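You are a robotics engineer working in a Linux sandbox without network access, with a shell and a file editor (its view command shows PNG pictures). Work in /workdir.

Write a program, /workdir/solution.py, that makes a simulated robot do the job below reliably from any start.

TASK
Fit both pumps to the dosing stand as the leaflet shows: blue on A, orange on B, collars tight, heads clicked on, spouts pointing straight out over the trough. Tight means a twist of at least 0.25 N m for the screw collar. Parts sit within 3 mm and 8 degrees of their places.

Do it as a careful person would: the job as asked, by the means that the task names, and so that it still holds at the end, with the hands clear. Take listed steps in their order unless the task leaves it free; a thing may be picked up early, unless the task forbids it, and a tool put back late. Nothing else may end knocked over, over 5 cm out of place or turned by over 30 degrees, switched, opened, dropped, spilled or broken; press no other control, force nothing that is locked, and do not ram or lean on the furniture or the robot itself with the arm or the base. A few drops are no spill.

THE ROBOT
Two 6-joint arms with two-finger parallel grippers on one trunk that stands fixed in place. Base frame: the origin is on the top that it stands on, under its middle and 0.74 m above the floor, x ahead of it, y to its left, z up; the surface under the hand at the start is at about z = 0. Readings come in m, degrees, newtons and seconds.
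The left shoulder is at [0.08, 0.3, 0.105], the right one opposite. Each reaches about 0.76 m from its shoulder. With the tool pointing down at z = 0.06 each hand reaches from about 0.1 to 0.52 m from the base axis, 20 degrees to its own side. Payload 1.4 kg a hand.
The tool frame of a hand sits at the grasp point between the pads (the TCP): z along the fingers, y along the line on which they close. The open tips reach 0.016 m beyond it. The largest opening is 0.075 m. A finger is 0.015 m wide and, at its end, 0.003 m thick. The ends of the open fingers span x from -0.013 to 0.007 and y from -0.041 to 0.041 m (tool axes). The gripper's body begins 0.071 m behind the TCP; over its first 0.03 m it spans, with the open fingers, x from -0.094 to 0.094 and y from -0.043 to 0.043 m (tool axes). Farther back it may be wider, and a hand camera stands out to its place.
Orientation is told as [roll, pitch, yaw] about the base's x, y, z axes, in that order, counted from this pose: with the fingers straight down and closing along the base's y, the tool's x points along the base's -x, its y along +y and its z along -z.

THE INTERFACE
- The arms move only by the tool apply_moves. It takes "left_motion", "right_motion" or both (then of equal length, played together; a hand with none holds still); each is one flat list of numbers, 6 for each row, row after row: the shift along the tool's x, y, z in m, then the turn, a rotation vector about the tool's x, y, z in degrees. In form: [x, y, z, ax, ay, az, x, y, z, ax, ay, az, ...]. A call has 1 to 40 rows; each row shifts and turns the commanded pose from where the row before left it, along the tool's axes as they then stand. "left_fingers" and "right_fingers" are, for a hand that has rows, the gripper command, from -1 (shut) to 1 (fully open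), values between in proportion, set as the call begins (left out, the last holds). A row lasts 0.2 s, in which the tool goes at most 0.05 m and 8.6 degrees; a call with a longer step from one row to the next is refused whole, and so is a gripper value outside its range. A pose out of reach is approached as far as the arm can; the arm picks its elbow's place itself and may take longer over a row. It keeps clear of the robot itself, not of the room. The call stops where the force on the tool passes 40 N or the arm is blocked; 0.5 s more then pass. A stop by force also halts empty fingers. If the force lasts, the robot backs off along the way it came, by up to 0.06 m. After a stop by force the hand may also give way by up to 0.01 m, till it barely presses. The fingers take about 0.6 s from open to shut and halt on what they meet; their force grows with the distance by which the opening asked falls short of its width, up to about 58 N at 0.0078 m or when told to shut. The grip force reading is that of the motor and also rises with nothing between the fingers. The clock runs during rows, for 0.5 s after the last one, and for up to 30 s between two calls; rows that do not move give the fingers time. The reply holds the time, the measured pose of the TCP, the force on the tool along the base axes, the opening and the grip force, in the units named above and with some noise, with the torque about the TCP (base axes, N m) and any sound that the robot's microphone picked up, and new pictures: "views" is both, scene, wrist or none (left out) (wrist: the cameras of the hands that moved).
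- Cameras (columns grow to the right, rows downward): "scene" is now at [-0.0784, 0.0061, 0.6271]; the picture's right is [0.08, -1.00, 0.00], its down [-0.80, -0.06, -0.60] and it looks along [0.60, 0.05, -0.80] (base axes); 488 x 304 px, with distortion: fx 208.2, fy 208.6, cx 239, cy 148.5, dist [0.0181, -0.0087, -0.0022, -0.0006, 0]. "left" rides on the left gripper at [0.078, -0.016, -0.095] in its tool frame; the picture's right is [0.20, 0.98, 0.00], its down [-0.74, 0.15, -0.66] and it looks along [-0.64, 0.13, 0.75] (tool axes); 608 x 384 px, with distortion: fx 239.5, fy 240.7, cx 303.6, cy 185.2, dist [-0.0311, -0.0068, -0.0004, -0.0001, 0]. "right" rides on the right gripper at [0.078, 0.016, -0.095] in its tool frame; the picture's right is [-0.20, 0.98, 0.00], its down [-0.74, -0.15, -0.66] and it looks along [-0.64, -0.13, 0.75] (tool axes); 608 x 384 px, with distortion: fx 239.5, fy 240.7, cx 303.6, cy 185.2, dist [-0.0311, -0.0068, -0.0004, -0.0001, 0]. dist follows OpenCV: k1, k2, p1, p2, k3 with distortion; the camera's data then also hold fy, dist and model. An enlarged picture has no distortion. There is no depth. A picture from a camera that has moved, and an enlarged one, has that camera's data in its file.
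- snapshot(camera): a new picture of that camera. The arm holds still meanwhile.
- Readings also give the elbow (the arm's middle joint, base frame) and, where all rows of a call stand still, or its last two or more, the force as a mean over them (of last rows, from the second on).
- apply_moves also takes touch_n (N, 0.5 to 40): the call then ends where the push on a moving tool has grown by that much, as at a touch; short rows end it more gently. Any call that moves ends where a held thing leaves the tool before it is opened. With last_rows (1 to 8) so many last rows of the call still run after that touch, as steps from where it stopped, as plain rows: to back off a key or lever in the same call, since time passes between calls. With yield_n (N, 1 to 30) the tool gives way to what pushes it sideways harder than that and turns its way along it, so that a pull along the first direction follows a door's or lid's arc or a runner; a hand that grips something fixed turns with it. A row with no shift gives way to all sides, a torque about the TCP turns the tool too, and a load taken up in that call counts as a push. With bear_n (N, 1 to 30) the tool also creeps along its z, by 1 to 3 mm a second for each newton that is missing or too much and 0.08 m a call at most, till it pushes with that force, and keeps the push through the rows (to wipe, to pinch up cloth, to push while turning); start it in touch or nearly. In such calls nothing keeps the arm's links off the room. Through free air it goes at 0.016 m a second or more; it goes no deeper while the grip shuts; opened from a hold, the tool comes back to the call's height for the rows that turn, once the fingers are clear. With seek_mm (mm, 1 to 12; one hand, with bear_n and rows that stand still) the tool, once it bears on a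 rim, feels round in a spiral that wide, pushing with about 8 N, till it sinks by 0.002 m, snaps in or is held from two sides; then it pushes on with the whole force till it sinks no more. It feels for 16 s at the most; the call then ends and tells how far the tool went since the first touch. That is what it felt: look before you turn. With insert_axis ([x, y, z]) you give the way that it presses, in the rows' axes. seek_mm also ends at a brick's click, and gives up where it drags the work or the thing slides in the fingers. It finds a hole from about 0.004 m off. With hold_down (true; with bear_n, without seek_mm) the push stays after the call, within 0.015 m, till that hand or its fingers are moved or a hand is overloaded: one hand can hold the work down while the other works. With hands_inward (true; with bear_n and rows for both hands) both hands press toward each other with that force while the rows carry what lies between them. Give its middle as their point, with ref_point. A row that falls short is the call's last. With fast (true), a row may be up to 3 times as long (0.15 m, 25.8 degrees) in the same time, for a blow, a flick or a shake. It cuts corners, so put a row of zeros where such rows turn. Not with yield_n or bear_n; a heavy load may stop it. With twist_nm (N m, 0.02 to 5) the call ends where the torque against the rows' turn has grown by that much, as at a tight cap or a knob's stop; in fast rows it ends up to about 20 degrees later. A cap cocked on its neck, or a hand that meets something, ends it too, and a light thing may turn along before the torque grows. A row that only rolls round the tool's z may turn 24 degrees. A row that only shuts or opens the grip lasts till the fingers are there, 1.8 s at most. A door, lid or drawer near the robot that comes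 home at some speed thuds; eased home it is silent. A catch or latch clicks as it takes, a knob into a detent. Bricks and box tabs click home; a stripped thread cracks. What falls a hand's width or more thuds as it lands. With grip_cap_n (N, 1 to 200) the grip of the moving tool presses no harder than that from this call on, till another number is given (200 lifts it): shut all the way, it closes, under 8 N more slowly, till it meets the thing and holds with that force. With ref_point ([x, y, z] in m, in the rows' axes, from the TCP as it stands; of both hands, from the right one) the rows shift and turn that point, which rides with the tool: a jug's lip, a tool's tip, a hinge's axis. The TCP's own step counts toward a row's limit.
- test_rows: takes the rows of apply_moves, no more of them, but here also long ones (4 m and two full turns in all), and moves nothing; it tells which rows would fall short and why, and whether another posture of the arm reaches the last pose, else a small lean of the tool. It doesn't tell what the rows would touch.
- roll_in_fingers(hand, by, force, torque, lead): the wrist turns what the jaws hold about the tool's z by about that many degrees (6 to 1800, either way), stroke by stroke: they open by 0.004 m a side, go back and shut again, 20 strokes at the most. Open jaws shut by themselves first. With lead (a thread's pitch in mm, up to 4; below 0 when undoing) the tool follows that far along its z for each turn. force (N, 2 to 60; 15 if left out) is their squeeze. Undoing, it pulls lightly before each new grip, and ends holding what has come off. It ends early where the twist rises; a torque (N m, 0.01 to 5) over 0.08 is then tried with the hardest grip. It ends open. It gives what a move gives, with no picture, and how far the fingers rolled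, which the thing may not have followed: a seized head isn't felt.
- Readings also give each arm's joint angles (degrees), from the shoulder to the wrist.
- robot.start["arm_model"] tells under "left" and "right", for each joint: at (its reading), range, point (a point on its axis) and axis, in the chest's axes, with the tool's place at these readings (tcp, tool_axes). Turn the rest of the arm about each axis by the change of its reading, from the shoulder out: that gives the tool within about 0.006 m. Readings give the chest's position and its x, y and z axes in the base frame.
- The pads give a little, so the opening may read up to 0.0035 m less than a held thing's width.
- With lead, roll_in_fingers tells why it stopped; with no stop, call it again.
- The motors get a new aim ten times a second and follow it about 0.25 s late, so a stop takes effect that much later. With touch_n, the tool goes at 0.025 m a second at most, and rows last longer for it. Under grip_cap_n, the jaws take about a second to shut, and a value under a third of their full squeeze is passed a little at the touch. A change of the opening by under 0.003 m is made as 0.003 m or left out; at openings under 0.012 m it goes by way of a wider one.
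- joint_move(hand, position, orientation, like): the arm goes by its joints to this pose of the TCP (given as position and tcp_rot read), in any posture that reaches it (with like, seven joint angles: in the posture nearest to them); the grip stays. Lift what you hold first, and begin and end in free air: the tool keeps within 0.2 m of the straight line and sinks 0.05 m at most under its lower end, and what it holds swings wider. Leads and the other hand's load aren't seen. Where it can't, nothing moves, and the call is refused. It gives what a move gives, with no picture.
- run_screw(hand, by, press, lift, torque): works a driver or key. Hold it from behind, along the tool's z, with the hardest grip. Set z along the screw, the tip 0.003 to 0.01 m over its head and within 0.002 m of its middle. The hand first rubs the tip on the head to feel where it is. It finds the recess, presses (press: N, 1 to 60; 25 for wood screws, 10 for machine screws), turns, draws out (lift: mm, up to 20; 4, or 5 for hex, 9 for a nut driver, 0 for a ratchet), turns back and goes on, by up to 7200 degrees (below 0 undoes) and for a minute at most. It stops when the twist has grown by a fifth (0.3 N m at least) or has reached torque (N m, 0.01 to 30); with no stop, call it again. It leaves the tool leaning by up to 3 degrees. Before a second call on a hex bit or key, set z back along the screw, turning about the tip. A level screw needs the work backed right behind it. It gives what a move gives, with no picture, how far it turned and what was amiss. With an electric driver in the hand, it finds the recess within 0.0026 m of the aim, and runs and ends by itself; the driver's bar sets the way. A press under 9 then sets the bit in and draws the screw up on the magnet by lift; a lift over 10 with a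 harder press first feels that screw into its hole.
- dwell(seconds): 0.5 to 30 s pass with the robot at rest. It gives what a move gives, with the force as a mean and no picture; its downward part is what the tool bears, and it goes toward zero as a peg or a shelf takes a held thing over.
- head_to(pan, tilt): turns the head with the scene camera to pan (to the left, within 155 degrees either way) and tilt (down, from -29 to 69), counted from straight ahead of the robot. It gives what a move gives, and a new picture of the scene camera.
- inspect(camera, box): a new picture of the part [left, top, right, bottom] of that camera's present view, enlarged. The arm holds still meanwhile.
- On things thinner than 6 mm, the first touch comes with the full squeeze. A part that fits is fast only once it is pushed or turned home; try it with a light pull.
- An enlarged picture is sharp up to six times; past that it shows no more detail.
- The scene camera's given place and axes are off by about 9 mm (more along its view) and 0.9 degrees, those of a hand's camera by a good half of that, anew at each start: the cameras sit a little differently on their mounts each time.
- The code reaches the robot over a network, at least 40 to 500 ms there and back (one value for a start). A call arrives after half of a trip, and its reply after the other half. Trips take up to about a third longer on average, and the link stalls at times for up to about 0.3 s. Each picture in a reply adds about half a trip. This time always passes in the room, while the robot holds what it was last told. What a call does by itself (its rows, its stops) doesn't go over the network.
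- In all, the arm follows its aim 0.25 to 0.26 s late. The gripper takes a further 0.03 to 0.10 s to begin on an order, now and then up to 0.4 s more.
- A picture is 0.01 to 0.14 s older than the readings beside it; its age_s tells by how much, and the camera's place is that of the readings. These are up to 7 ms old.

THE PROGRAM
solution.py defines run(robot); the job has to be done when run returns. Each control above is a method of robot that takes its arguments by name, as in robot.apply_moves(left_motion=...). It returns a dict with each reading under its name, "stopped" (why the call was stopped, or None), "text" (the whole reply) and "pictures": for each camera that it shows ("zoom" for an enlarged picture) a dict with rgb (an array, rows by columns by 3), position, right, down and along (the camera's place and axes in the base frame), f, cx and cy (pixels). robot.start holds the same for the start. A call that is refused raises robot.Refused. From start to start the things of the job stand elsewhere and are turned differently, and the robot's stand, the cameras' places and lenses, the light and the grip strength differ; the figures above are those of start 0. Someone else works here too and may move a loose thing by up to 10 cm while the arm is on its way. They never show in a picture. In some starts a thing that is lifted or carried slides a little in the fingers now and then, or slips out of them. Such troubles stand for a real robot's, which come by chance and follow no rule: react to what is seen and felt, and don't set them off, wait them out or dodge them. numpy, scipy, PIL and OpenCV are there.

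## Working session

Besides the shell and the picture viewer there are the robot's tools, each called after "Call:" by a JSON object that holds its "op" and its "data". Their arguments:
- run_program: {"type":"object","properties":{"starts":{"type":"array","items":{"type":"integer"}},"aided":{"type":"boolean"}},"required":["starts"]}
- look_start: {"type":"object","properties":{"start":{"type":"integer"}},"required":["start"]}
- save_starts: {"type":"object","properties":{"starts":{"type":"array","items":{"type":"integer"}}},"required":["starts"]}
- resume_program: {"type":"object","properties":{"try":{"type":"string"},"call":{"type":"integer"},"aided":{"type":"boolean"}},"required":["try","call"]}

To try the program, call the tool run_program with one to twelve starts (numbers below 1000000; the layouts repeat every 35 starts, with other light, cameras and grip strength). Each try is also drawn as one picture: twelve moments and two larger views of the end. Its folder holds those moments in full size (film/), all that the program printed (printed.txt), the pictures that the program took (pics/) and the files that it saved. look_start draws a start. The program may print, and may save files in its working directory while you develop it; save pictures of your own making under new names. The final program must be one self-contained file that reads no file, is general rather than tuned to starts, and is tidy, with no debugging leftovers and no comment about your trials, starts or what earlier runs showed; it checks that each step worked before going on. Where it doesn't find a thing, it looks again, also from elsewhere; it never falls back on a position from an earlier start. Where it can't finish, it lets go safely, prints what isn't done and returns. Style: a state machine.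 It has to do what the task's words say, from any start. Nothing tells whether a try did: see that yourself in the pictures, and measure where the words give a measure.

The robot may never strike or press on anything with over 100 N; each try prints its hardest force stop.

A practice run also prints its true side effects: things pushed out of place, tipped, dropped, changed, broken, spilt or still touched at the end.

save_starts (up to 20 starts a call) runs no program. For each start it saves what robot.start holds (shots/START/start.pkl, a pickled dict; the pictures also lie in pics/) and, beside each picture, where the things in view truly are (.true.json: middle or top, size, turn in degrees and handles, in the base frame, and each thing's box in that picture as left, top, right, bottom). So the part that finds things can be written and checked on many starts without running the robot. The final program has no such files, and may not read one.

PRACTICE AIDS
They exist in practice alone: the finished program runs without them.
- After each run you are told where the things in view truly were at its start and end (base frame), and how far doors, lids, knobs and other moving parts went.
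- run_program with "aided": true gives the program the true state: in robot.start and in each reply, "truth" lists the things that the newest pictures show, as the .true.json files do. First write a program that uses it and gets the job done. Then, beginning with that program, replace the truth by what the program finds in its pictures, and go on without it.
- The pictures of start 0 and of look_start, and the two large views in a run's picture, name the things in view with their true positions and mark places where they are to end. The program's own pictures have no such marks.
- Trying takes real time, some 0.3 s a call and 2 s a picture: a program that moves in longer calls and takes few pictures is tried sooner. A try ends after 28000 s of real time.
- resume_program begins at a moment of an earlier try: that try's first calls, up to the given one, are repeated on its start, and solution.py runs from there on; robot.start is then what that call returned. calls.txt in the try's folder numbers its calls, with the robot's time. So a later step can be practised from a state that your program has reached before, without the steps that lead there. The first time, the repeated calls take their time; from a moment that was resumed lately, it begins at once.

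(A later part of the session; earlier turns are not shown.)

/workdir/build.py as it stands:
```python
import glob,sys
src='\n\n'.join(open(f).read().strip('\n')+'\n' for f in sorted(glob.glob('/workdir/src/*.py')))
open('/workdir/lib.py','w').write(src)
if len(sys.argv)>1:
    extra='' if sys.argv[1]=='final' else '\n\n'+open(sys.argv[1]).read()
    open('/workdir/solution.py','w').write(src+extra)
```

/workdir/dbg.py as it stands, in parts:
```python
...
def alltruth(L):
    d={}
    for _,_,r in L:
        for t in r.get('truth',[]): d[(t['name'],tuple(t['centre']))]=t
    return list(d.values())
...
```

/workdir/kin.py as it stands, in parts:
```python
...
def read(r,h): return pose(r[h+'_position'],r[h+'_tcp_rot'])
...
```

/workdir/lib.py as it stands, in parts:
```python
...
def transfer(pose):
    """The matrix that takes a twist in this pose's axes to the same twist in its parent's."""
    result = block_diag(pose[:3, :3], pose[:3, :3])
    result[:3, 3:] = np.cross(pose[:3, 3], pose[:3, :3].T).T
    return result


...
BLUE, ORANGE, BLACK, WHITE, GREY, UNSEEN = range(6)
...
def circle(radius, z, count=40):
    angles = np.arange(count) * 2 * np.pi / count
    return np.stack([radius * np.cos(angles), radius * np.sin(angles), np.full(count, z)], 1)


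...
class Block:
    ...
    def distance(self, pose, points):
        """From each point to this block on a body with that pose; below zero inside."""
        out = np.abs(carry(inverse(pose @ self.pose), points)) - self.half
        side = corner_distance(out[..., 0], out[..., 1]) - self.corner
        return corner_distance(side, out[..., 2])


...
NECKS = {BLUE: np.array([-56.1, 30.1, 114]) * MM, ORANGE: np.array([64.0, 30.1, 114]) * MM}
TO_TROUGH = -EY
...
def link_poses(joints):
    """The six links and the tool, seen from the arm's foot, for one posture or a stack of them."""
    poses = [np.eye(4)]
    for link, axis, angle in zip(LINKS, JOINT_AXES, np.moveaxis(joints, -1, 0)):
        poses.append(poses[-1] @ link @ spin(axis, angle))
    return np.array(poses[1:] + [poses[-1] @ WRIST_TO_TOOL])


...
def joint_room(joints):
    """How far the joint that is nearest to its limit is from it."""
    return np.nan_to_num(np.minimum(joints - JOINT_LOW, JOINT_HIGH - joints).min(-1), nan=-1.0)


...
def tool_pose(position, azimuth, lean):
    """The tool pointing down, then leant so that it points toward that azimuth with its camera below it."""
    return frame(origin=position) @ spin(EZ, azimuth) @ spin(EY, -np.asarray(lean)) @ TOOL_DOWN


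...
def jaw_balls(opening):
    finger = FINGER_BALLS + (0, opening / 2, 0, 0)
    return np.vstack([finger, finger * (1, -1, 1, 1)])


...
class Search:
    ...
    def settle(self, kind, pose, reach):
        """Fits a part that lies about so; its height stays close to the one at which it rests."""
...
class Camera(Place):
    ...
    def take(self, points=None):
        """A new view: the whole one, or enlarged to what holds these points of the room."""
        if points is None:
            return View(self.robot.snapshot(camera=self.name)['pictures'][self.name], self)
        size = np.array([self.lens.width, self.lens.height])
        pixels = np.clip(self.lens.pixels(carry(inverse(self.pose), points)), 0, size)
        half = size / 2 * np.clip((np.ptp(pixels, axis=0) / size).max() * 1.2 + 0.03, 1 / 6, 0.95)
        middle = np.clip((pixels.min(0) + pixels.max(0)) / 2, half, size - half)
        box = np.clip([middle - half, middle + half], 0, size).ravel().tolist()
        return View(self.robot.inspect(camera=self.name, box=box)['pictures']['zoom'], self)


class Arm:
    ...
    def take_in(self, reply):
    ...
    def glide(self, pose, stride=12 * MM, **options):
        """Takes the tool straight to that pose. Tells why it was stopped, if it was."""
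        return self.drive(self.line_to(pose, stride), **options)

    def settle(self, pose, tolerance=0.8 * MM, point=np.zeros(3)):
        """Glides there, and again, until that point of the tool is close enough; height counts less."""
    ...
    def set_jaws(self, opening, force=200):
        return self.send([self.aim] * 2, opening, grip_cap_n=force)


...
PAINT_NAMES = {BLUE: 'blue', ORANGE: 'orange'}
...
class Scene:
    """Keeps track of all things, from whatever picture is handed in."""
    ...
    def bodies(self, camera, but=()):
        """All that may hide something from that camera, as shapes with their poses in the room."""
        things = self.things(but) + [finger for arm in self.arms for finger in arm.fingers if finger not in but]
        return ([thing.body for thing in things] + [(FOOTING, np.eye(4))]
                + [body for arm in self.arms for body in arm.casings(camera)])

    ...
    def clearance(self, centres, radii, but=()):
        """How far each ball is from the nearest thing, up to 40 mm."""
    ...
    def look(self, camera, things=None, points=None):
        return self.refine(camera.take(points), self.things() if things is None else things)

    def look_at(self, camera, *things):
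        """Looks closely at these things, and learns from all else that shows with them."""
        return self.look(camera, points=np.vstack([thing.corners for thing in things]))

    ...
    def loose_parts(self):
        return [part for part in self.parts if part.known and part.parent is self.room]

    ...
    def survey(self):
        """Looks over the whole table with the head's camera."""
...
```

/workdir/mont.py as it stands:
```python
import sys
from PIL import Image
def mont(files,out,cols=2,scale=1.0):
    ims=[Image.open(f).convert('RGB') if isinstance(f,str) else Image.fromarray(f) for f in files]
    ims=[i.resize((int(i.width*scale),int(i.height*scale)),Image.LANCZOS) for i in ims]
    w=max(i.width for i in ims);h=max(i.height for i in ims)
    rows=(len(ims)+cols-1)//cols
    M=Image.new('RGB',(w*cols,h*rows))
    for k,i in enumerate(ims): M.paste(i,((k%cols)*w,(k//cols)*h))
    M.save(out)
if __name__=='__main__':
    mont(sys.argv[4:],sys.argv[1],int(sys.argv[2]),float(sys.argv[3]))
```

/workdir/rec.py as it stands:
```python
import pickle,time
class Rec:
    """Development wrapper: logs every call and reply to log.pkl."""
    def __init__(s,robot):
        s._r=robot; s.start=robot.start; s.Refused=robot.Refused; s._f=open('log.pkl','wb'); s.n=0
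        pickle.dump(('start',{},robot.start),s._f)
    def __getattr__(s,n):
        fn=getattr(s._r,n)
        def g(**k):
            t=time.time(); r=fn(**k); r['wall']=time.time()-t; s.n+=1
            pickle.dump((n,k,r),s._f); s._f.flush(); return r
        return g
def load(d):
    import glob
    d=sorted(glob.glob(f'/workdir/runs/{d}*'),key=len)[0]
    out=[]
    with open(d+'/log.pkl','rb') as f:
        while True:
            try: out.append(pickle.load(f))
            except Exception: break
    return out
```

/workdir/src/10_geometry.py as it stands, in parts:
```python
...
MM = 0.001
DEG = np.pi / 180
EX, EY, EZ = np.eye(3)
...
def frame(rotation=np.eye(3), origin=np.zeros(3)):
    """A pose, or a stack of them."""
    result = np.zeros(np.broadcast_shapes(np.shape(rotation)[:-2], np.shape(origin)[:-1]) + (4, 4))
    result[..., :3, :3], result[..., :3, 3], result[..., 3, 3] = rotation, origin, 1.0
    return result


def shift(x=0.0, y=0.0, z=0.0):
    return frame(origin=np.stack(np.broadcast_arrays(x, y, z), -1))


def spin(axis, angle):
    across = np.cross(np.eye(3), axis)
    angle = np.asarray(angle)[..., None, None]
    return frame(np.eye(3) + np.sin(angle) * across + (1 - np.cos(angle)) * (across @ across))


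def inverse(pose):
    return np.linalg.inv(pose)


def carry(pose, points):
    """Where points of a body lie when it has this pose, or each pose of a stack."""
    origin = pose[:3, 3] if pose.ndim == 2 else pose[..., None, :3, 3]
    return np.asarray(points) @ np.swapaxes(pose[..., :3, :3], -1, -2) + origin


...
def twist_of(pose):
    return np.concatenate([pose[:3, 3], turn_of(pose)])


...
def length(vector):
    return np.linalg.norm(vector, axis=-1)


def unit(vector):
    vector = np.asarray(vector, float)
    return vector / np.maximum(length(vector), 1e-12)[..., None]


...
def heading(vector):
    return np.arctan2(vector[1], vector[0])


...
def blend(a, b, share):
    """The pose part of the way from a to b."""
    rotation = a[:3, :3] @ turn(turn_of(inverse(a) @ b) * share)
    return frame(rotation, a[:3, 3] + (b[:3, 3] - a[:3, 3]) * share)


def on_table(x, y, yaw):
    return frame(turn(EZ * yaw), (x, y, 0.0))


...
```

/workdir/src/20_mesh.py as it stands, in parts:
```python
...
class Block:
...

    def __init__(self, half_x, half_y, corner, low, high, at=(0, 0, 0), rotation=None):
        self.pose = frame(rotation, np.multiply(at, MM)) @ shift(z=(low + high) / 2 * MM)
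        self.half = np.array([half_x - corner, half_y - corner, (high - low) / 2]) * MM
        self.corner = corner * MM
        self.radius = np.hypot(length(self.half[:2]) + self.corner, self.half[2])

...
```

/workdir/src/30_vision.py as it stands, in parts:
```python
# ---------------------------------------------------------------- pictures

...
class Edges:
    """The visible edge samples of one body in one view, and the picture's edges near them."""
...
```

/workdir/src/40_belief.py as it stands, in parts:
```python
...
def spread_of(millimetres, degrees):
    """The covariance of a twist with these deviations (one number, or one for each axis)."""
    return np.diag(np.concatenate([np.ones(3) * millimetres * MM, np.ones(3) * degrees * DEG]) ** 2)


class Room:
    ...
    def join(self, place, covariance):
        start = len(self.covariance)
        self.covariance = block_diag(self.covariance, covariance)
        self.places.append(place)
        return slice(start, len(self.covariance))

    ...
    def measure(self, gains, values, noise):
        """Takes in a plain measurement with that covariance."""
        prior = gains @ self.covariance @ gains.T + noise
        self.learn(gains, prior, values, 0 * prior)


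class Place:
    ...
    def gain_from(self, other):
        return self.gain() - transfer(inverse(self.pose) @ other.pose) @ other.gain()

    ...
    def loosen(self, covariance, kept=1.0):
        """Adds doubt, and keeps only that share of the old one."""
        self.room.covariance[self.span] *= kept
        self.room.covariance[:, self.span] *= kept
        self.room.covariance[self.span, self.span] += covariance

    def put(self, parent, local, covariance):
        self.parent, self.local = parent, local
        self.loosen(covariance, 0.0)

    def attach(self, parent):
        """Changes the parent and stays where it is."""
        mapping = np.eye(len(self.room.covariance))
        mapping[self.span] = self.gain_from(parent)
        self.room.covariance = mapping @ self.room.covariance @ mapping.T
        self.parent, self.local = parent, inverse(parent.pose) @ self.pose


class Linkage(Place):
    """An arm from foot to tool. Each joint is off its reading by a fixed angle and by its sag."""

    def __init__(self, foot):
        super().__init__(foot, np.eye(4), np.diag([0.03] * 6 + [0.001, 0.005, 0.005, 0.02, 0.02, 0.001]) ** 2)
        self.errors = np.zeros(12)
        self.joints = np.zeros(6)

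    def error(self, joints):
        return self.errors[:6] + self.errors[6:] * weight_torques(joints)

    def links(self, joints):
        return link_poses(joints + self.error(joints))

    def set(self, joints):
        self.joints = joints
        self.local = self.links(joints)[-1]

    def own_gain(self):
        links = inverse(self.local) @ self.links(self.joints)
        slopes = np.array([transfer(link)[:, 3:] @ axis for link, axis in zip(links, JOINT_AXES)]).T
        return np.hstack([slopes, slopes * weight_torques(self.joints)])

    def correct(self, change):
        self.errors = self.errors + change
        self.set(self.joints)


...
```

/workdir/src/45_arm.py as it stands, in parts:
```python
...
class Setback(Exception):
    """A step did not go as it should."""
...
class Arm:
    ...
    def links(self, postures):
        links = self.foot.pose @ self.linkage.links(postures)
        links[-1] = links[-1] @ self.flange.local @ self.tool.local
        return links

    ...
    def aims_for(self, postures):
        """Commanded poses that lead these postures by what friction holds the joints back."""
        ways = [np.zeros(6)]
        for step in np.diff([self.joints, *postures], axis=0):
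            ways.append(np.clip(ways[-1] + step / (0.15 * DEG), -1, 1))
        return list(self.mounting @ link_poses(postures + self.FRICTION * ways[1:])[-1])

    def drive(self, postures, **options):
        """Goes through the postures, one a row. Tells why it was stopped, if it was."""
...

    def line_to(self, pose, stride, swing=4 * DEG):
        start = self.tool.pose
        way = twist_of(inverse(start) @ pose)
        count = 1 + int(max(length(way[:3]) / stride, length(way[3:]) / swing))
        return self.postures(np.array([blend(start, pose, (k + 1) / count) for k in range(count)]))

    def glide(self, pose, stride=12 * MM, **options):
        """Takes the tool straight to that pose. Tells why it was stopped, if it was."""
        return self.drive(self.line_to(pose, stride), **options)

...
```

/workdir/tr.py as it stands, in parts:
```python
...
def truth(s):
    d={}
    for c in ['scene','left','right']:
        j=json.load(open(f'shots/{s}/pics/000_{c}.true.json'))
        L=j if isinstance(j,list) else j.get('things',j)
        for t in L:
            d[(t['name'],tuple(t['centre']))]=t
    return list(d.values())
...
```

```bash
cd /workdir && cat > src/60_planner.py <<'E'
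# ---------------------------------------------------------------- choosing grips and ways

CONTACT = 8 * MM    # How far beyond the TCP the fingers meet a part's axis.
SLACK = 10 * MM     # How much wider than a part the jaws stand while they pass it.
HOVER = 45 * MM


class Grips:
    """All ways to hold a part by one of its cylinders: poses of the tool on the part, by lean and azimuth."""

    LEANS = np.arange(-120, 121, 8) * DEG
    AZIMUTHS = np.arange(0, 360, 10) * DEG

    def __init__(self, middle, width, best_lean, cost=0.0, for_fitting=True):
        self.middle, self.width, self.for_fitting = middle, width * MM, for_fitting
        self.tools = middle @ tool_pose(np.zeros(3), self.AZIMUTHS, self.LEANS[:, None]) @ shift(z=-CONTACT)
        leans = self.LEANS[:, None] + 0 * self.AZIMUTHS
        self.costs = cost + ((np.abs(leans) / DEG - best_lean) / 30) ** 2 + 0.7 * (leans < 0)


def grips_of(kind):
    if kind.name == 'barrel':
        return [Grips(shift(z=28 * MM), 14.8, 60), Grips(shift(z=41 * MM), 14.8, 60, 0.4),
                Grips(shift(z=17 * MM), 14.8, 60, 0.4), Grips(shift(z=-24 * MM), 23, 80, 0.4, False),
                Grips(shift(z=-66 * MM), 7.5, 80, 2.0, False)]
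    if kind.name == 'collar':
        return [Grips(shift(z=13.5 * MM), 47.4, 24),
                Grips(shift(z=6.5 * MM) @ spin(EX, np.pi), 47.4, 24, 0.0, False)]
    if kind.name == 'ring':
        return [Grips(shift(z=max(kind.height - 9 * MM, 12.5 * MM)), 26, 24)]
    return [Grips(shift(z=20 * MM), 36, 24),
            Grips(shift(38 * MM, 0, 16.8 * MM) @ spin(EY, -87.7 * DEG), 9.2, 85, 1.5, False)]


def postures_of(part):
    """The poses that a part may equally be said to have; a round one gets its x in a vertical plane."""
    pose = part.pose
    if part.kind.name == 'head':
        return [pose]
    pose = pose @ spin(EZ, heading(pose[2]))
    flipped = pose @ shift(z=part.kind.height + 0.5 * MM) @ spin(EX, np.pi)
    return [p for p in (pose, flipped) if p[2, 2] > -0.5] if part.kind.name == 'ring' else [pose]


def backed_off(tools, distance):
    """Tool poses moved as straight up as the open jaws allow."""
    closing = tools[..., :3, 1]
    return frame(origin=unit(EZ - closing * closing[..., 2:]) * distance) @ tools


class Plan:
    """Which arm takes a part how; aside is the pose in which to set it down again, if it can't be fitted at once."""

    def __init__(self, cost, arm, pose, grips, index, aside=None):
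        self.cost, self.arm, self.pose, self.grips, self.aside = cost, arm, pose, grips, aside
        self.tool = grips.tools.reshape(-1, 4, 4)[index]


class Planner:
    def __init__(self, scene):
        self.scene = scene

    def rate(self, arm, ways, opening, but=()):
        """The cost of passing through a few tool poses (first axis), for many choices; endless if impossible."""
        choices = ways.shape[1:-2]
        ways = ways.reshape(len(ways), -1, 4, 4)
        costs = np.full(ways.shape[1], np.inf)
        postures = arm.postures(ways)
        room = joint_room(postures).min(0) / DEG
        able = np.flatnonzero((room > 2.5) & (ways[..., 2, 2].max(0) < 0.3))
        if len(able):
            centres, radii = arm.balls(postures[:, able], opening)
            wanted = np.minimum(1.1 * MM + 1.1 * radii, 14 * MM)
            share = np.minimum(self.scene.clearance(centres, radii, but) / wanted, 1).min(0)
            reach = length(ways[0, able, :2, 3] - arm.mounting[:2, 3])
            cost = (6 * (1 - share.min(1)) ** 2 + 0.5 * ((1 - share) ** 2).sum(1)
                    + (np.maximum(12 - room[able], 0) / 6) ** 2 + (np.maximum(reach - 0.35, 0) / 0.2) ** 2
                    + 0.25 * postures[0, able, 4] ** 2 + 0.05 * postures[0, able, 5] ** 2)
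            costs[able] = np.where(share.min(1) > 0.25, cost, np.inf)
        return costs.reshape(choices)

    def rate_picks(self, arm, part, pose, grips, wanted):
        """The cost of each wanted grip on a part that lies so."""
        tools = grips.tools[wanted]
        balls = jaw_balls(grips.width + 1.5 * MM)
        gaps = [block.distance(np.eye(4), carry(tools, balls[:, :3])) - balls[:, 3] for block in part.kind.blocks]
        wanted = wanted.copy()
        wanted[wanted] = (np.min(gaps, (0, 2)) > 0) & (np.abs((pose @ tools)[:, 2, 1]) < 0.66)
        tools = pose @ grips.tools[wanted]
        costs = np.full(wanted.shape, np.inf)
        if len(tools):
            with part.supposed(pose):
                ways = np.array([backed_off(tools, distance) for distance in (0, 15 * MM, HOVER)])
                costs[wanted] = self.rate(arm, ways, grips.width + SLACK) + 3 * tools[:, 2, 1] ** 2
        return costs + grips.costs

    def rate_seating(self, arm, part, tools, step, opening):
        """The cost of bringing a part down to its seat, which these tool poses have it in."""
        ways = np.array([shift(z=height) @ tools for height in np.linspace(0, step.entry + 10 * MM, 4)])
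        return self.rate(arm, ways, opening, [part])

    def seatings(self, part, step):
        """For each arm and set of grips, what fitting the part costs with each grip."""
        result = []
        for arm, grips in itertools.product(self.scene.arms, grips_of(part.kind)):
            if grips.for_fitting:
                costs = self.rate_seating(arm, part, step.seat @ grips.tools, step, grips.width + SLACK)
                if part.kind.name != 'head':
                    costs = costs.min(1, keepdims=True) + np.zeros(costs.shape)
                result.append((arm, grips, costs))
        return result

    def direct(self, part, poses, seatings):
        """The best plan that fits a part without setting it down, if there is one."""
        plans = []
        for (arm, grips, seating), pose in itertools.product(seatings, poses):
            if np.isfinite(seating).any():
                costs = self.rate_picks(arm, part, pose, grips, np.isfinite(seating)) + seating
                plans.append(Plan(costs.min(), arm, pose, grips, costs.argmin()))
        return min((plan for plan in plans if np.isfinite(plan.cost)), key=lambda plan: plan.cost, default=None)

    def route(self, arm, goal):
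        """Postures, one for each row, that take an arm and its load clear of everything to a posture."""
        stops = [arm.joints, goal]
        for end in (arm.joints, goal):
            stops += list(arm.postures(shift(z=np.array([0.03, 0.07, 0.11, 0.16])) @ arm.links(end)[-1]))
            stops += [end - (0, back, raised, 0, 0, 0) for back, raised in ((0.1, 0.1), (0.1, 0.3), (0.3, 0.3),
                                                                            (0.45, -0.2), (0.2, 0.7))]
            stops.append(np.array([end[0], -0.2, 1.25, 1.2, 0.5 * end[4], 0.7 * end[5]]))
        stops = stops[:2] + [stop for stop in stops[2:] if joint_room(stop) > 2 * DEG]
        least = min(4 * MM, self.gaps(arm, np.array(stops[:2])).min() - 1.5 * MM)
        queue, done = [(0.0, 0.0, True, [0])], set()
        while queue:
            _, cost, checked, path = heapq.heappop(queue)
            here = stops[path[-1]]
            if path[-1] in done:
                continue
            if not checked:
                leg = self.leg(stops[path[-2]], here, 0.4)
                gaps = self.gaps(arm, leg)
                if gaps.min() > least:
                    cost += effort(stops[path[-2]], here) * np.mean((np.maximum(25 - gaps / MM, 0) / 7) ** 2)
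                    heapq.heappush(queue, (cost + effort(here, goal), cost, True, path))
            elif path[-1] == 1:
                return np.vstack([[*self.leg(stops[a], stops[b], 1.0), stops[b]] for a, b in zip(path, path[1:])])
            else:
                done.add(path[-1])
                for k in set(range(len(stops))) - done:
                    further = cost + effort(here, stops[k]) + 0.5
                    heapq.heappush(queue, (further + effort(stops[k], goal), further, False, path + [k]))
        raise Setback(f'the {arm.name} arm has no free way')

    @staticmethod
    def leg(start, end, stride):
        count = 1 + int(effort(start, end) / stride)
        return np.linspace(start, end, count + 1)[1:]

    def gaps(self, arm, postures):
        """For each posture, how near the arm or its load comes to anything."""
        centres, radii = arm.balls(postures, arm.opening)
        if arm.load:
            points = arm.load.kind.shape.points
            points = carry(arm.links(postures)[-1] @ arm.load.local, points[::len(points) // 90])
            centres, radii = np.hstack([centres, points]), np.append(radii, np.zeros(points.shape[1]))
        return self.scene.clearance(centres, radii, [arm.load]).min(1)


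def effort(start, end):
    """About how many rows lie between two postures."""
    step = np.abs(end - start)
    turning = max(step[0] + step[5], 0) + step[4] * 0.7 + abs((end - start)[1:4].sum()) * 0.7
    turning = max(turning, np.hypot(step[4], abs((end - start)[1:4].sum()) + step[5]))
    return max(turning / (7 * DEG), length(step * (0.45, 0.45, 0.35, 0.24, 0.17, 0.05)) / (30 * MM))
E
python3 - <<'E'
s=open('/workdir/src/40_belief.py').read()
s+='''
    @contextlib.contextmanager
    def supposed(self, pose):
        """For trying things out: meanwhile it lies so."""
        local, self.local = self.local, inverse(self.parent.pose) @ pose
        try:
            yield
        finally:
            self.local = local
'''
open('/workdir/src/40_belief.py','w').write(s)
s=open('/workdir/src/10_geometry.py').read()
open('/workdir/src/10_geometry.py','w').write('import contextlib\n'+s)
s=open('/workdir/src/60_planner.py').read()
a=s.index('def effort')
s=s[:a]+'''def effort(start, end):
    """About how many rows lie between two postures."""
    step = np.abs(end - start)
    turning = length([step[0] + step[5], step[4], (end - start)[1:4].sum()])
    return max(turning / (6 * DEG), length(step * (0.45, 0.45, 0.35, 0.24, 0.17, 0.05)) / (30 * MM))
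'''
open('/workdir/src/60_planner.py','w').write(s)
s=open('/workdir/src/45_arm.py').read()
s=s.replace('''        return list(self.mounting @ link_poses(postures + self.FRICTION * ways[1:])[-1])
''','''        aims = [self.aim]
        for aim in self.mounting @ link_poses(postures + self.FRICTION * ways[1:])[-1]:
            aims += steps_between(aims[-1], aim, 48 * MM, 8.3 * DEG)
        return aims[1:]
''')
a=s.index('    def line_to'); b=s.index('    def glide')
s=s[:a]+s[b:]
s=s.replace("self.drive(self.line_to(pose, stride), **options)","self.drive(self.postures(np.array(steps_between(self.tool.pose, pose, stride, 4 * DEG))), **options)")
open('/workdir/src/45_arm.py','w').write(s)
s=open('/workdir/src/10_geometry.py').read()
s=s.replace('''def on_table''','''def steps_between(a, b, stride, swing):
    """Poses after a up to b, none farther from the last than this stride and swing."""
    way = twist_of(inverse(a) @ b)
    count = 1 + int(max(length(way[:3]) / stride, length(way[3:]) / swing))
    return [blend(a, b, (k + 1) / count) for k in range(count)]


def on_table''')
open('/workdir/src/10_geometry.py','w').write(s)
E
python3 build.py; cat > t.py <<'E'
from m9 import *
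for i in items:
    L=None
    if i['s'] in (0,3,5,9,15) and ('barrel' in i['n'] or 'head' in i['n'] or i['R'][2,2]<.5):
        import tr; t=[t for t in tr.truth(i['s']) if t['name']==i['n']]
        if t: print(i['s'],i['n'],t[0]['yaw'],t[0]['tilt'],'z head %.0f x head %.0f'%(heading(i['R'][:,2])/DEG,heading(i['R'][:,0])/DEG))
E
python3 t.py
```

```text
Traceback (most recent call last):
  File "/workdir/t.py", line 1, in <module>
    from m9 import *
  File "/workdir/m9.py", line 7, in <module>
    for v in Z: v.pose=w.told@nudge(SC[s][:6])@inverse(w.told)@v.told
                ^^^^^^
AttributeError: property 'pose' of 'View' object has no setter
```

```bash
cd /workdir && cat > t.py <<'E'
from dbg import *
import pickle,tr
for s in (0,3,4,5,10,15,17):
    S=pickle.load(open(f'v/sight{s}.pkl','rb')); T=alltruth(load(f'005_start{s}'))
    for t in T:
        c=[g for g in S if g[0]==t['name'] and g[3]<0.016]
        if c and ('head' in t['name'] or t['tilt']>45) and s in (0,5,15):
            R=max(c,key=lambda g:g[1])[2]; print(s,t['name'],t['yaw'],t['tilt'],'z %.0f x %.0f'%(heading(R[:,2])/DEG,heading(R[:,0])/DEG),R[2,:3])
for s in range(20): print(s,len(tr.truth(s)),end='; ')
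E
python3 t.py
```

```text
0 blue pump barrel -41.0 83 z 43 x 92 [-1.    0.05  0.04]
0 orange pump barrel 143.0 83 z 70 x 72 [-0.92  0.01  0.39]
0 orange stroke ring 5.0 90 z -84 x 33 [-1.    0.06 -0.03]
0 blue pump head -137.0 16 z 177 x 130 [-0.16 -0.16  0.97]
0 orange pump head -89.0 0 z -19 x -179 [ 0.07 -0.03  1.  ]
5 blue pump barrel 121.0 78 z 32 x -29 [-0.99 -0.14  0.08]
5 orange pump barrel 113.0 83 z 29 x -14 [-0.95 -0.21  0.24]
5 blue pump head 141.0 13 z 95 x 50 [-0.14 -0.14  0.98]
5 orange pump head -36.0 83 z -87 x -176 [-0.1  -0.98  0.19]
15 blue pump barrel -15.0 83 z -104 x -70 [-0.99  0.09  0.14]
15 orange pump barrel 0.0 83 z -83 x -173 [-0.9  -0.43 -0.  ]
15 orange stroke ring -170.0 90 z 101 x 61 [-1.   -0.03  0.04]
15 blue pump head -176.0 0 z -82 x 94 [0.03 0.   1.  ]
15 orange pump head 36.0 83 z -94 x -5 [-0.15  0.98  0.17]
0 12; 1 12; 2 12; 3 12; 4 12; 5 12; 6 12; 7 12; 8 12; 9 12; 10 12; 11 12; 12 12; 13 12; 14 12; 15 12; 16 12; 17 12; 18 12; 19 12; 
```

```bash
cd /workdir && python3 - <<'E'
s=open('/workdir/src/40_belief.py').read()
a=s.index('    def attach'); b=s.index('class Linkage')
s=s[:a]+'''    def remap(self, gain):
        mapping = np.eye(len(self.room.covariance))
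        mapping[self.span] = gain
        self.room.covariance = mapping @ self.room.covariance @ mapping.T

    def attach(self, parent):
        """Changes the parent and stays where it is."""
        self.remap(self.gain_from(parent))
        self.parent, self.local = parent, inverse(parent.pose) @ self.pose

    def reframe(self, change):
        """Moves the frame on a body that looks the same afterwards."""
        self.remap(transfer(inverse(change)) @ self.gain_from(self.parent))
        self.local = self.local @ change


'''+s[b:]
open('/workdir/src/40_belief.py','w').write(s)
E
cat > src/70_job.py <<'E'
# ---------------------------------------------------------------- the job

# For each kind of part: the height of its seat over the neck, and how far above that it comes clear.
SEATS = {'barrel': (0.0, 97 * MM), 'collar': (-14.5 * MM, 74 * MM), 'ring': (5.5 * MM, 54 * MM),
         'head': (49.8 * MM, 10 * MM)}


class Step:
    """One line of the leaflet: a part of this kind goes on the pump of this paint."""

    def __init__(self, scene, name, paint):
        self.name, self.paint = name, paint
        self.choices = [part for part in scene.parts if part.kind.name == name and part.kind.paint in (paint, BLACK)]
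        self.barrel = scene.barrels[paint]
        self.base = scene.stand if name == 'barrel' else self.barrel
        height, self.entry = SEATS[name]
        self.local = (frame(origin=NECKS[paint]) @ spin(EZ, heading(TO_TROUGH)) if name == 'barrel'
                      else shift(z=height))
        self.part = None
        self.done = False

    @property
    def seat(self):
        return self.base.pose @ self.local

    def __str__(self):
        return f'the {self.name} of the {PAINT_NAMES[self.paint]} pump'


class Job:
    """A state machine: each state is a method that returns the next one."""

    def __init__(self, robot):
        self.scene = Scene(robot)
        self.planner = Planner(self.scene)
        self.steps = [Step(self.scene, name, paint) for name in SEATS for paint in PAINT_NAMES]
        self.step = self.part = self.plan = self.arm = None
        self.state = self.begin

    def advance(self):
        self.state = self.state()

    # States

    def begin(self):
        for arm in self.scene.arms:
            arm.glide(tool_pose((0.36, 0.3 * arm.side, 0.2), 0, 20 * DEG), 25 * MM)
            self.park(arm)
        self.scene.survey()
        for arm in self.scene.arms:
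            for x, y, z, azimuth, lean in ((0.27, 0.38, 0.19, -35, 20), (0.24, 0.15, 0.18, -10, 10)):
                self.travel(arm, tool_pose((x, y * arm.side, z), azimuth * arm.side * DEG, lean * DEG))
                self.scene.look(arm.camera)
        return self.choose

    def choose(self):
        self.step = next((step for step in self.steps if not step.done), None)
        if self.step is None:
            return None
        parts = [part for part in self.step.choices if part in self.scene.loose_parts()]
        plans = {part: self.planner.direct(part, postures_of(part), self.planner.seatings(part, self.step))
                 for part in parts}
        self.part = min((part for part in parts if plans[part]), key=lambda part: plans[part].cost)
        self.plan = plans[self.part]
        self.arm = self.plan.arm
        self.part.reframe(inverse(self.part.pose) @ self.plan.pose)
        return self.approach

    def approach(self):
        arm, part, plan = self.arm, self.part, self.plan
        arm.set_jaws(plan.grips.width + SLACK)
        self.travel(arm, backed_off(part.pose @ plan.tool, HOVER))
        self.expect(self.scene.look(arm.camera))
        self.expect(self.scene.look_at(arm.camera, part), part)
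        arm.settle(backed_off(part.pose @ plan.tool, 25 * MM), 2 * MM)
        return self.grasp

    def grasp(self):
        arm, part, plan = self.arm, self.part, self.plan
        arm.settle(part.pose @ plan.tool, 2 * MM)
        self.expect(self.scene.look_at(arm.camera, part), part)
        arm.settle(part.pose @ plan.tool)
        arm.set_jaws(0, 30)
        if abs(arm.opening - plan.grips.width) > 5 * MM:
            raise Setback(f'the jaws did not close on the {part.name}')
        part.attach(arm.tool)
        arm.load = part
        arm.glide(backed_off(arm.tool.pose, HOVER), 8 * MM)
        self.find_in_hand(2.0, 5.0)
        return self.carry

    def carry(self):
        arm, part, step = self.arm, self.part, self.step
        turns = spin(EZ, np.arange(0, 360 if step.name != 'head' else 1, 5) * DEG)
        costs = self.planner.rate_seating(arm, part, step.seat @ inverse(part.local @ turns), step,
                                          self.plan.grips.width + SLACK)
        if np.isinf(costs.min()):
            raise Setback('no way to seat')
        part.reframe(turns[costs.argmin()])
        self.travel(arm, self.tool_over_seat(step.entry + 10 * MM))
        self.find_in_hand(0.5, 1.0)
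        self.expect(self.scene.look(arm.camera))
        return getattr(self, 'fit_' + step.name)

    def fit_barrel(self):
        arm = self.arm
        arm.settle(self.tool_over_seat(103 * MM), 2 * MM, self.point_of_part(-97 * MM))
        arm.settle(self.tool_over_seat(50 * MM), 2 * MM, self.point_of_part(-45 * MM))
        self.scene.look(arm.camera, points=carry(self.step.seat, circle(0.04, 0.01)))
        arm.settle(self.tool_over_seat(46 * MM), 0.8 * MM, self.point_of_part(-42 * MM))
        arm.glide(self.tool_over_seat(1 * MM), 5 * MM)
        return self.release

    def release(self):
        arm, part, step = self.arm, self.part, self.step
        arm.set_jaws(self.plan.grips.width + SLACK)
        arm.load = None
        part.put(step.base, step.local, spread_of(np.array([0.6, 0.6, 1.0]), 1.5))
        arm.glide(shift(z=45 * MM) @ arm.tool.pose)
        self.expect(self.scene.look_at(arm.camera, part), part)
        step.part, step.done = part, True
        return self.choose

    # Helpers

    def tool_over_seat(self, height):
        return self.step.seat @ shift(z=height) @ inverse(self.part.local)

    def point_of_part(self, height):
        return carry(self.part.local, EZ * height)

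    def find_in_hand(self, millimetres, degrees):
        """Looks how the part lies in the jaws, given that it may have moved by about this much."""
        arm, part, middle = self.arm, self.part, self.plan.grips.middle
        part.loosen(transfer(middle) @ spread_of(millimetres, degrees) @ transfer(middle).T)
        ends = carry(middle, [EZ * 0.01, -EZ * 0.01])
        across = part.local[1, :3]
        gains = np.hstack([[across, across], np.cross(ends, across)]) @ part.gain_from(arm.tool)
        self.scene.room.measure(gains, -carry(part.local, ends)[:, 1], np.eye(2) * (0.6 * MM) ** 2)
        view = arm.camera.take(part.corners)
        self.expect(self.scene.refine(view, [part]), part)

    @staticmethod
    def expect(verdicts, needed=None):
        for thing, found in {**({needed: False} if needed else {}), **verdicts}.items():
            if not found:
                raise Setback(f'the {thing.name} is not where it was')

    def travel(self, arm, pose):
        for other in self.scene.arms:
            if other is not arm:
                self.park(other)
        self.go(arm, pose)

    def park(self, arm):
        pose = tool_pose((0.14, 0.56 * arm.side, 0.2), 72 * DEG * arm.side, 20 * DEG)
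        if length(arm.tool.pose[:3, 3] - pose[:3, 3]) > 0.04:
            self.go(arm, pose)

    def go(self, arm, pose):
        stopped = arm.drive(self.planner.route(arm, arm.postures(pose)))
        if stopped:
            raise Setback(f'the {arm.name} arm was stopped: {stopped}')


def run(robot):
    job = Job(robot)
    while job.state:
        job.advance()
E
cat > dev.py <<'E'
# ---- development harness
import sys,os,time,pickle,io,json,glob,traceback
sys.path.insert(0,'/workdir')
np.set_printoptions(precision=1,suppress=True,linewidth=200)
CFG=json.load(open('/workdir/cfg.json'))
LOG=open('log.txt','w')
def log(*a): print(*a,file=LOG,flush=True)
U=np.array([MM]*3+[DEG]*3)
class Tap:
    def __init__(s,robot): s._r=robot; s.start=robot.start; s.Refused=robot.Refused; s.n=0; s.t=0; s.truth={}; s.last=robot.start
    def __getattr__(s,n):
        fn=getattr(s._r,n)
        def g(**k):
            r=fn(**k); s.n+=1; s.t=r.get('time_s',s.t); s.last=r
            if r.get('truth') and r.get('pictures'): s.truth=r['truth']
            extra=[l for l in r['text'].split('\n') if not l.startswith(('left_','right_','time_s','chest','head pan','left joints','right joints'))] if n not in('inspect','snapshot') else []
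            if extra or r['stopped']: log(f'   [{s.n}] {n}',{a:b for a,b in k.items() if 'motion' not in a},r['stopped'],' | '.join(extra))
            return r
        return g
def overlay(view,bodies,others=()):
    im=cv2.resize(np.clip(view.rgb,0,255).astype(np.uint8),None,fx=1.5,fy=1.5,interpolation=cv2.INTER_CUBIC)
    for k,(sh,P) in enumerate(bodies):
        e=Edges(view,sh,P,[b for j,b in enumerate(bodies) if j!=k]+list(others))
        for u,o in zip(e.pixels,e.outline):
            x,y=np.rint((u+0.5)*1.5-0.5).astype(int); cv2.circle(im,(int(x),int(y)),1,(0,255,0) if o else (255,0,255),-1)
    return im
_refine=Scene.refine
def refine(self,view,things):
    rel=lambda:{t:inverse(view.pose)@t.pose for t in things}
    a=rel(); v=_refine(self,view,things); b=rel(); n=self.camera.robot.n
    bad=[t.name for t in v if not v[t]]
    big=[f'{t.name}{twist_of(inverse(a[t])@b[t])[:5]/U[:5]}' for t in v if v[t] and (length(twist_of(inverse(a[t])@b[t])[:5]/U[:5])>2.5 and t is getattr(JOB,'part',None) or t.parent is not self.room and t.name!='finger' and length(twist_of(inverse(a[t])@b[t])[:5]/U[:5])>1)]
    log(f'   [{n}] see {view.camera.name} f{view.focal[0]:.0f} ok {len(v)-len(bad)}',*(['MISS',bad] if bad else []),*big)
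    C=inverse(view.pose)
    cv2.imwrite(f'o{n:03d}.jpg',overlay(view,[(t.kind.shape,C@t.pose) for t in things],[(s,C@p) for s,p in self.bodies(view.camera,things)])[...,::-1])
    return v
Scene.refine=refine
JOB=None
class Pk(pickle.Pickler):
    def persistent_id(s,o):
        if isinstance(o,Tap): return 'robot'
        if isinstance(o,type) and globals().get(o.__name__) is o and o.__module__==Job.__module__: return o.__name__
class Up(pickle.Unpickler):
    def persistent_load(s,i): return s.robot if i=='robot' else globals()[i]
def where(job):
    o=''
    if job.step and job.part and job.part.parent is not job.scene.room: o+=f' part-seat {twist_of(inverse(job.step.seat)@job.part.pose)/U}'
    if job.arm: o+=f' w {job.arm.opening*1000:.1f} F {job.arm.force}'
    return o
def run(robot):
    global JOB
    robot=Tap(robot); t0=time.time()
    if robot.start['time_s']>0:
        start=os.getcwd().split('start')[-1].split('_')[0]
        f=glob.glob(f"/workdir/runs/{CFG['from']}_start{start}/k{CFG['call']:03d}_*.pkl")
        f=max(f,key=os.path.getmtime) if 'state' not in CFG else [x for x in f if CFG['state'] in x][0]
        u=Up(open(f,'rb')); u.robot=robot; job=u.load(); robot.n=CFG['call']
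        for a in job.scene.arms: a.take_in(robot.start)
    else: job=Job(robot)
    JOB=job
    if CFG.get('patch'): exec(open('/workdir/'+CFG['patch']).read(),globals())
    try:
      while job.state:
        name=job.state.__name__
        log(f'[{robot.n}] t={robot.t:.0f} cpu={time.process_time():.0f} {name.upper()} {job.step}'+where(job))
        if name=='approach': p=job.plan; log('   plan',p.arm.name,'cost %.1f'%p.cost,'at',p.grips.middle[:3,3]*1000,'lean %.0f'%(np.arctan2(-p.tool[2,0],-p.tool[2,2])/DEG),'aside' if p.aside is not None else '')
        if name in CFG.get('keep',[]) or name.startswith('fit'):
            with open(f'k{robot.n:03d}_{name}.pkl','wb') as f: Pk(f).dump(job)
        if f'{name} {job.step}'.startswith(CFG.get('stop','#')): break
        job.advance()
    except Exception as e:
        log(traceback.format_exc()); print('CRASH',repr(e))
    log('end',robot.n,robot.t,'wall %.0f'%(time.time()-t0))
E
echo '{"keep":["choose"],"stop":"fit_collar"}' > cfg.json
cat >> src/70_job.py <<'E'
E
python3 - <<'E'
s=open('/workdir/src/70_job.py').read()
s=s.replace("    def release(self):","    def fit_collar(self):\n        return None\n\n    def release(self):")
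open('/workdir/src/70_job.py','w').write(s)
E
python3 build.py dev.py
```

```text
(no output)
```

Call:
{"op": "run_program", "data": {"starts": [2], "aided": true}}

```text
start 2: the program ran to its end; ended at 62 s after 26 calls; force stops 0; side effects: none; picture: runs/009_start2/film.png
truly, at the start (base frame, m): dosing stand middle [0.23, 0.006, 0.057], turned -166.0 degrees; blue pump barrel middle [0.33, 0.261, 0.022], turned -121.0 degrees; blue stroke ring middle [0.23, -0.18, 0.011], turned -115.0 degrees; orange pump barrel middle [0.291, -0.3, 0.022], turned -15.0 degrees; orange stroke ring middle [0.353, 0.188, 0.022], turned 171.0 degrees; screw collar middle [0.267, 0.158, 0.018], turned -102.0 degrees; blue pump head middle [0.433, 0.293, 0.022], turned 72.0 degrees; screw collar middle [0.345, -0.161, 0.016], turned 97.0 degrees; orange pump head middle [0.425, -0.299, 0.022], turned 40.0 degrees; second pump parts board middle [0.336, -0.267, 0.055], turned -89.0 degrees; first pump parts board middle [0.34, 0.225, 0.055], turned -90.0 degrees; pump leaflet middle [0.606, 0.012, 0.133], turned -90.0 degrees
truly, at the end (base frame, m): dosing stand middle [0.23, 0.006, 0.057], turned -166.0 degrees; blue pump barrel middle [0.33, 0.261, 0.022], turned -121.0 degrees; blue stroke ring middle [0.23, -0.18, 0.011], turned -115.0 degrees; orange pump barrel middle [0.291, -0.3, 0.022], turned -15.0 degrees; orange stroke ring middle [0.353, 0.188, 0.022], turned 171.0 degrees; screw collar middle [0.267, 0.158, 0.018], turned -102.0 degrees; blue pump head middle [0.433, 0.293, 0.022], turned 72.0 degrees; screw collar middle [0.345, -0.161, 0.016], turned 97.0 degrees; orange pump head middle [0.425, -0.299, 0.022], turned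 40.0 degrees; second pump parts board middle [0.336, -0.267, 0.055], turned -89.0 degrees; pump leaflet middle [0.606, 0.012, 0.133], turned -90.0 degrees; first pump parts board middle [0.34, 0.225, 0.055], turned -90.0 degrees
CRASH ValueError('min() iterable argument is empty')
```

```bash
cd /workdir && cat runs/009_start2/log.txt
```

```text
   [1] see left f240 ok 2
   [1] see right f240 ok 2
[1] t=1 cpu=1 BEGIN None
   [6] see scene f212 ok 0
   [6] see scene f212 ok 4
   [9] see scene f526 ok 4
   [9] see scene f527 ok 3
   [9] see scene f527 ok 3
   [10] see scene f1278 ok 2
   [11] see scene f1274 ok 2
   [12] see scene f1278 ok 2
   [13] see scene f1277 ok 1
   [14] see scene f1277 ok 3
   [15] see scene f1276 ok 4
   [16] see scene f1274 ok 4
   [17] see scene f1276 ok 4
   [19] see left f240 ok 9
   [21] see left f240 ok 10
   [24] see right f240 ok 10
   [26] see right f240 ok 12
[26] t=62 cpu=21 CHOOSE None
Traceback (most recent call last):
  File "solution.py", line 1720, in run
    job.advance()
    ~~~~~~~~~~~^^
  File "solution.py", line 1517, in advance
    self.state = self.state()
                 ~~~~~~~~~~^^
  File "solution.py", line 1539, in choose
    self.part = min((part for part in parts if plans[part]), key=lambda part: plans[part].cost)
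                ~~~^^^^^^^^^^^^^^^^^^^^^^^^^^^^^^^^^^^^^^^^^^^^^^^^^^^^^^^^^^^^^^^^^^^^^^^^^^^^
ValueError: min() iterable argument is empty

end 26 62.2 wall 86
```

```bash
cd /workdir
cat > off.py <<'E'
from dbg import *
import lib,pickle,glob,time,sys
class Up(pickle.Unpickler):
    def persistent_load(s,i): return None if i=='robot' else getattr(lib,i)
def job(run,start,k=''):
    return Up(open(sorted(glob.glob(f'/workdir/runs/{run}_start{start}/k{k}*.pkl'))[0],'rb')).load()
def lean(p): return np.arctan2(-p.tool[2,0],-p.tool[2,2])/DEG
E
cat > t.py <<'E'
from off import *
j=job('009',2); P=j.planner
for st in j.steps[:2]:
  part=st.choices[0]; t=time.time()
  for arm,g,seat in P.seatings(part,st):
    pick=P.rate_picks(arm,part,postures_of(part)[0],g,np.ones(seat.shape,bool))
    f=lambda c:' '.join('%d:%.1f'%(round(l/DEG),x) for l,x in zip(g.LEANS,c.min(1)) if np.isfinite(x) and abs(l)>.6)
    print(part.name,arm.name,g.middle[2,3],'\n  seat',f(seat),'\n  pick',f(pick))
  print(time.time()-t)
E
python3 t.py | head -19
```

```text
blue barrel left 0.028 
  seat -80:1.0 -72:1.1 -64:0.5 -56:0.4 -48:0.4 -40:1.3 40:0.0 48:0.0 56:0.0 64:0.0 72:0.0 80:0.0 88:0.0 96:0.1 
  pick 
blue barrel left 0.041 
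  seat -80:1.8 -72:1.4 -64:0.5 -56:0.4 -48:0.7 -40:2.7 40:0.0 48:0.0 56:0.0 64:0.0 72:0.0 80:0.0 88:0.0 96:0.0 
  pick 
blue barrel left 0.017 
  seat -80:0.9 -72:0.6 -64:0.5 -56:0.4 -48:0.4 -40:0.8 40:0.0 48:0.0 56:0.0 64:0.0 72:0.0 80:0.0 88:0.0 96:0.1 
  pick 
blue barrel right 0.028 
  seat -80:0.9 -72:0.6 -64:0.5 -56:0.4 -48:0.4 -40:0.6 40:0.0 48:0.0 56:0.0 64:0.0 72:0.0 80:0.0 88:0.0 96:0.1 
  pick 
blue barrel right 0.041 
  seat -80:1.2 -72:0.6 -64:0.5 -56:0.4 -48:0.4 -40:1.5 40:0.0 48:0.0 56:0.0 64:0.0 72:0.0 80:0.0 88:0.0 96:0.1 
  pick 
blue barrel right 0.017 
  seat -80:0.9 -72:0.5 -64:0.5 -56:0.4 -48:0.4 -40:0.5 40:0.0 48:0.0 56:0.0 64:0.0 72:0.0 80:0.0 88:0.0 96:0.3 
  pick 
0.2627575397491455
```

```bash
cd /workdir && cat > t.py <<'E'
from off import *
j=job('009',2); P=j.planner; part=j.steps[0].choices[0]; arm=j.scene.arms[0]; g=grips_of(part.kind)[0]; pose=postures_of(part)[0]; print(pose)
for i,l in enumerate(g.LEANS):
  for k in (0,18):
    T=pose@g.tools[i,k]
    if T[2,2]>-.5: continue
    q=arm.postures(T); c,r=arm.balls(q[None],.025); gp=j.scene.clearance(c,r)[0]; m=gp.argmin()
    print(round(l/DEG),k,(q/DEG).round(),'%.1f'%(gp[m]*1000),carry(inverse(T),c[0,m])*1000)
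E
python3 t.py
```

```text
[[ 0.1   0.47 -0.88  0.33]
 [-0.06  0.88  0.47  0.27]
 [ 0.99  0.    0.12  0.02]
 [ 0.    0.    0.    1.  ]]
-120 0 [-14.  40.  88.  90.  10. -10.] 17.2 [ -5.98 -14.02  14.54]
-112 0 [-13.  33.  94.  83.   9. -11.] 17.4 [ -5.97 -14.01  14.53]
-104 0 [-12.  26. 101.  76.   7. -13.] 17.8 [ -5.97 -14.01  14.53]
-96 0 [-11.  19. 108.  69.   5. -15.] 18.3 [ -5.95 -14.02  14.52]
-88 0 [-10.  11. 114.  63.   3. -16.] 19.0 [ -5.93 -14.02  14.53]
-80 0 [ -8.   4. 121.  56.   0. -18.] 19.2 [  4.28 -14.03  14.54]
-72 0 [ -6.  -3. 128.  49.  -3. -20.] 18.7 [  4.3  -14.04  14.54]
-64 0 [ -4. -10. 135.  42.  -6. -21.] 18.4 [  4.33 -14.05  14.55]
-56 0 [ -1. -17. 141.  36. -11. -23.] 18.2 [  4.35 -14.06  14.56]
-48 0 [  3. -23. 148.  29. -16. -24.] 18.1 [ 4.37 14.03 14.57]
-40 0 [  7. -29. 155.  22. -22. -25.] 18.2 [ 4.38 14.02 14.57]
-32 0 [ 11. -35. 161.  15. -28. -25.] 9.9 [  85.03  -17.04 -103.03]
-24 0 [ 16. -39. 168.   7. -36. -25.] -9.6 [  85.03  -17.04 -103.03]
24 18 [ 34. -16. 183. -20. -48. 138.] -24.3 [-87.87 -25.68 -58.01]
32 18 [ 31. -30. 178.   5. -41. 136.] -9.7 [-87.89 -25.67 -58.01]
40 18 [ 26. -34. 172.  19. -32. 137.] 5.4 [-87.9  -25.66 -58.  ]
48 18 [ 21. -34. 166.  28. -24. 139.] 17.2 [ -5.9  -14.01  14.6 ]
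56 18 [ 15. -31. 159.  36. -17. 142.] 17.4 [ -5.9  -14.01  14.6 ]
64 18 [ 10. -27. 153.  43. -10. 146.] 17.8 [ -5.89 -14.02  14.59]
72 18 [  6. -21. 146.  50.  -5. 149.] 18.4 [-5.87 14.07 14.58]
80 18 [  2. -15. 140.  56.  -0. 152.] 19.1 [-5.85 14.05 14.57]
88 18 [ -2.  -8. 133.  63.   4. 156.] 19.1 [ 4.36 14.04 14.55]
96 18 [ -4.  -1. 126.  70.   7. 159.] 18.7 [ 4.38 14.03 14.53]
104 18 [ -7.   6. 119.  77.   9. 162.] 18.3 [ 4.4  14.02 14.52]
112 18 [ -8.  13. 112.  85.  11. 165.] 18.2 [ 4.42 14.01 14.51]
120 18 [-10.  20. 106.  92.  12. 167.] 18.1 [ 4.42 14.01 14.5 ]
```

```bash
cd /workdir && sed -i 's/rotation=None/rotation=np.eye(3)/' src/20_mesh.py && grep -n "frame(None" src/*.py; python3 build.py dev.py
```

```text
(no output)
```

Call:
{"op": "run_program", "data": {"starts": [2], "aided": true}}

```text
start 2: the program ran to its end; ended at 180 s after 100 calls; force stops 0; side effects: dp collar a is still touched; picture: runs/010_start2/film.png
truly, at the start (base frame, m): dosing stand middle [0.23, 0.006, 0.057], turned -166.0 degrees; blue pump barrel middle [0.33, 0.261, 0.022], turned -121.0 degrees; blue stroke ring middle [0.23, -0.18, 0.011], turned -115.0 degrees; orange pump barrel middle [0.291, -0.3, 0.022], turned -15.0 degrees; orange stroke ring middle [0.353, 0.188, 0.022], turned 171.0 degrees; screw collar middle [0.267, 0.158, 0.018], turned -102.0 degrees; blue pump head middle [0.433, 0.293, 0.022], turned 72.0 degrees; screw collar middle [0.345, -0.161, 0.016], turned 97.0 degrees; orange pump head middle [0.425, -0.299, 0.022], turned 40.0 degrees; second pump parts board middle [0.336, -0.267, 0.055], turned -89.0 degrees; first pump parts board middle [0.34, 0.225, 0.055], turned -90.0 degrees; pump leaflet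 middle [0.606, 0.012, 0.133], turned -90.0 degrees
truly, at the end (base frame, m): dosing stand middle [0.23, 0.006, 0.057], turned -166.0 degrees; blue pump barrel middle [0.292, -0.01, 0.095], turned -47.0 degrees; blue stroke ring middle [0.23, -0.18, 0.011], turned -115.0 degrees; orange pump barrel middle [0.175, -0.039, 0.095], turned 113.0 degrees; orange stroke ring middle [0.353, 0.188, 0.022], turned 171.0 degrees; screw collar middle [0.288, -0.011, 0.194], turned -128.0 degrees; blue pump head middle [0.433, 0.293, 0.022], turned 72.0 degrees; screw collar middle [0.345, -0.161, 0.016], turned 97.0 degrees; orange pump head middle [0.425, -0.299, 0.022], turned 40.0 degrees; first pump parts board middle [0.34, 0.225, 0.055], turned -90.0 degrees; second pump parts board middle [0.336, -0.267, 0.055], turned -89.0 degrees; pump leaflet middle [0.606, 0.012, 0.133], turned -90.0 degrees
```

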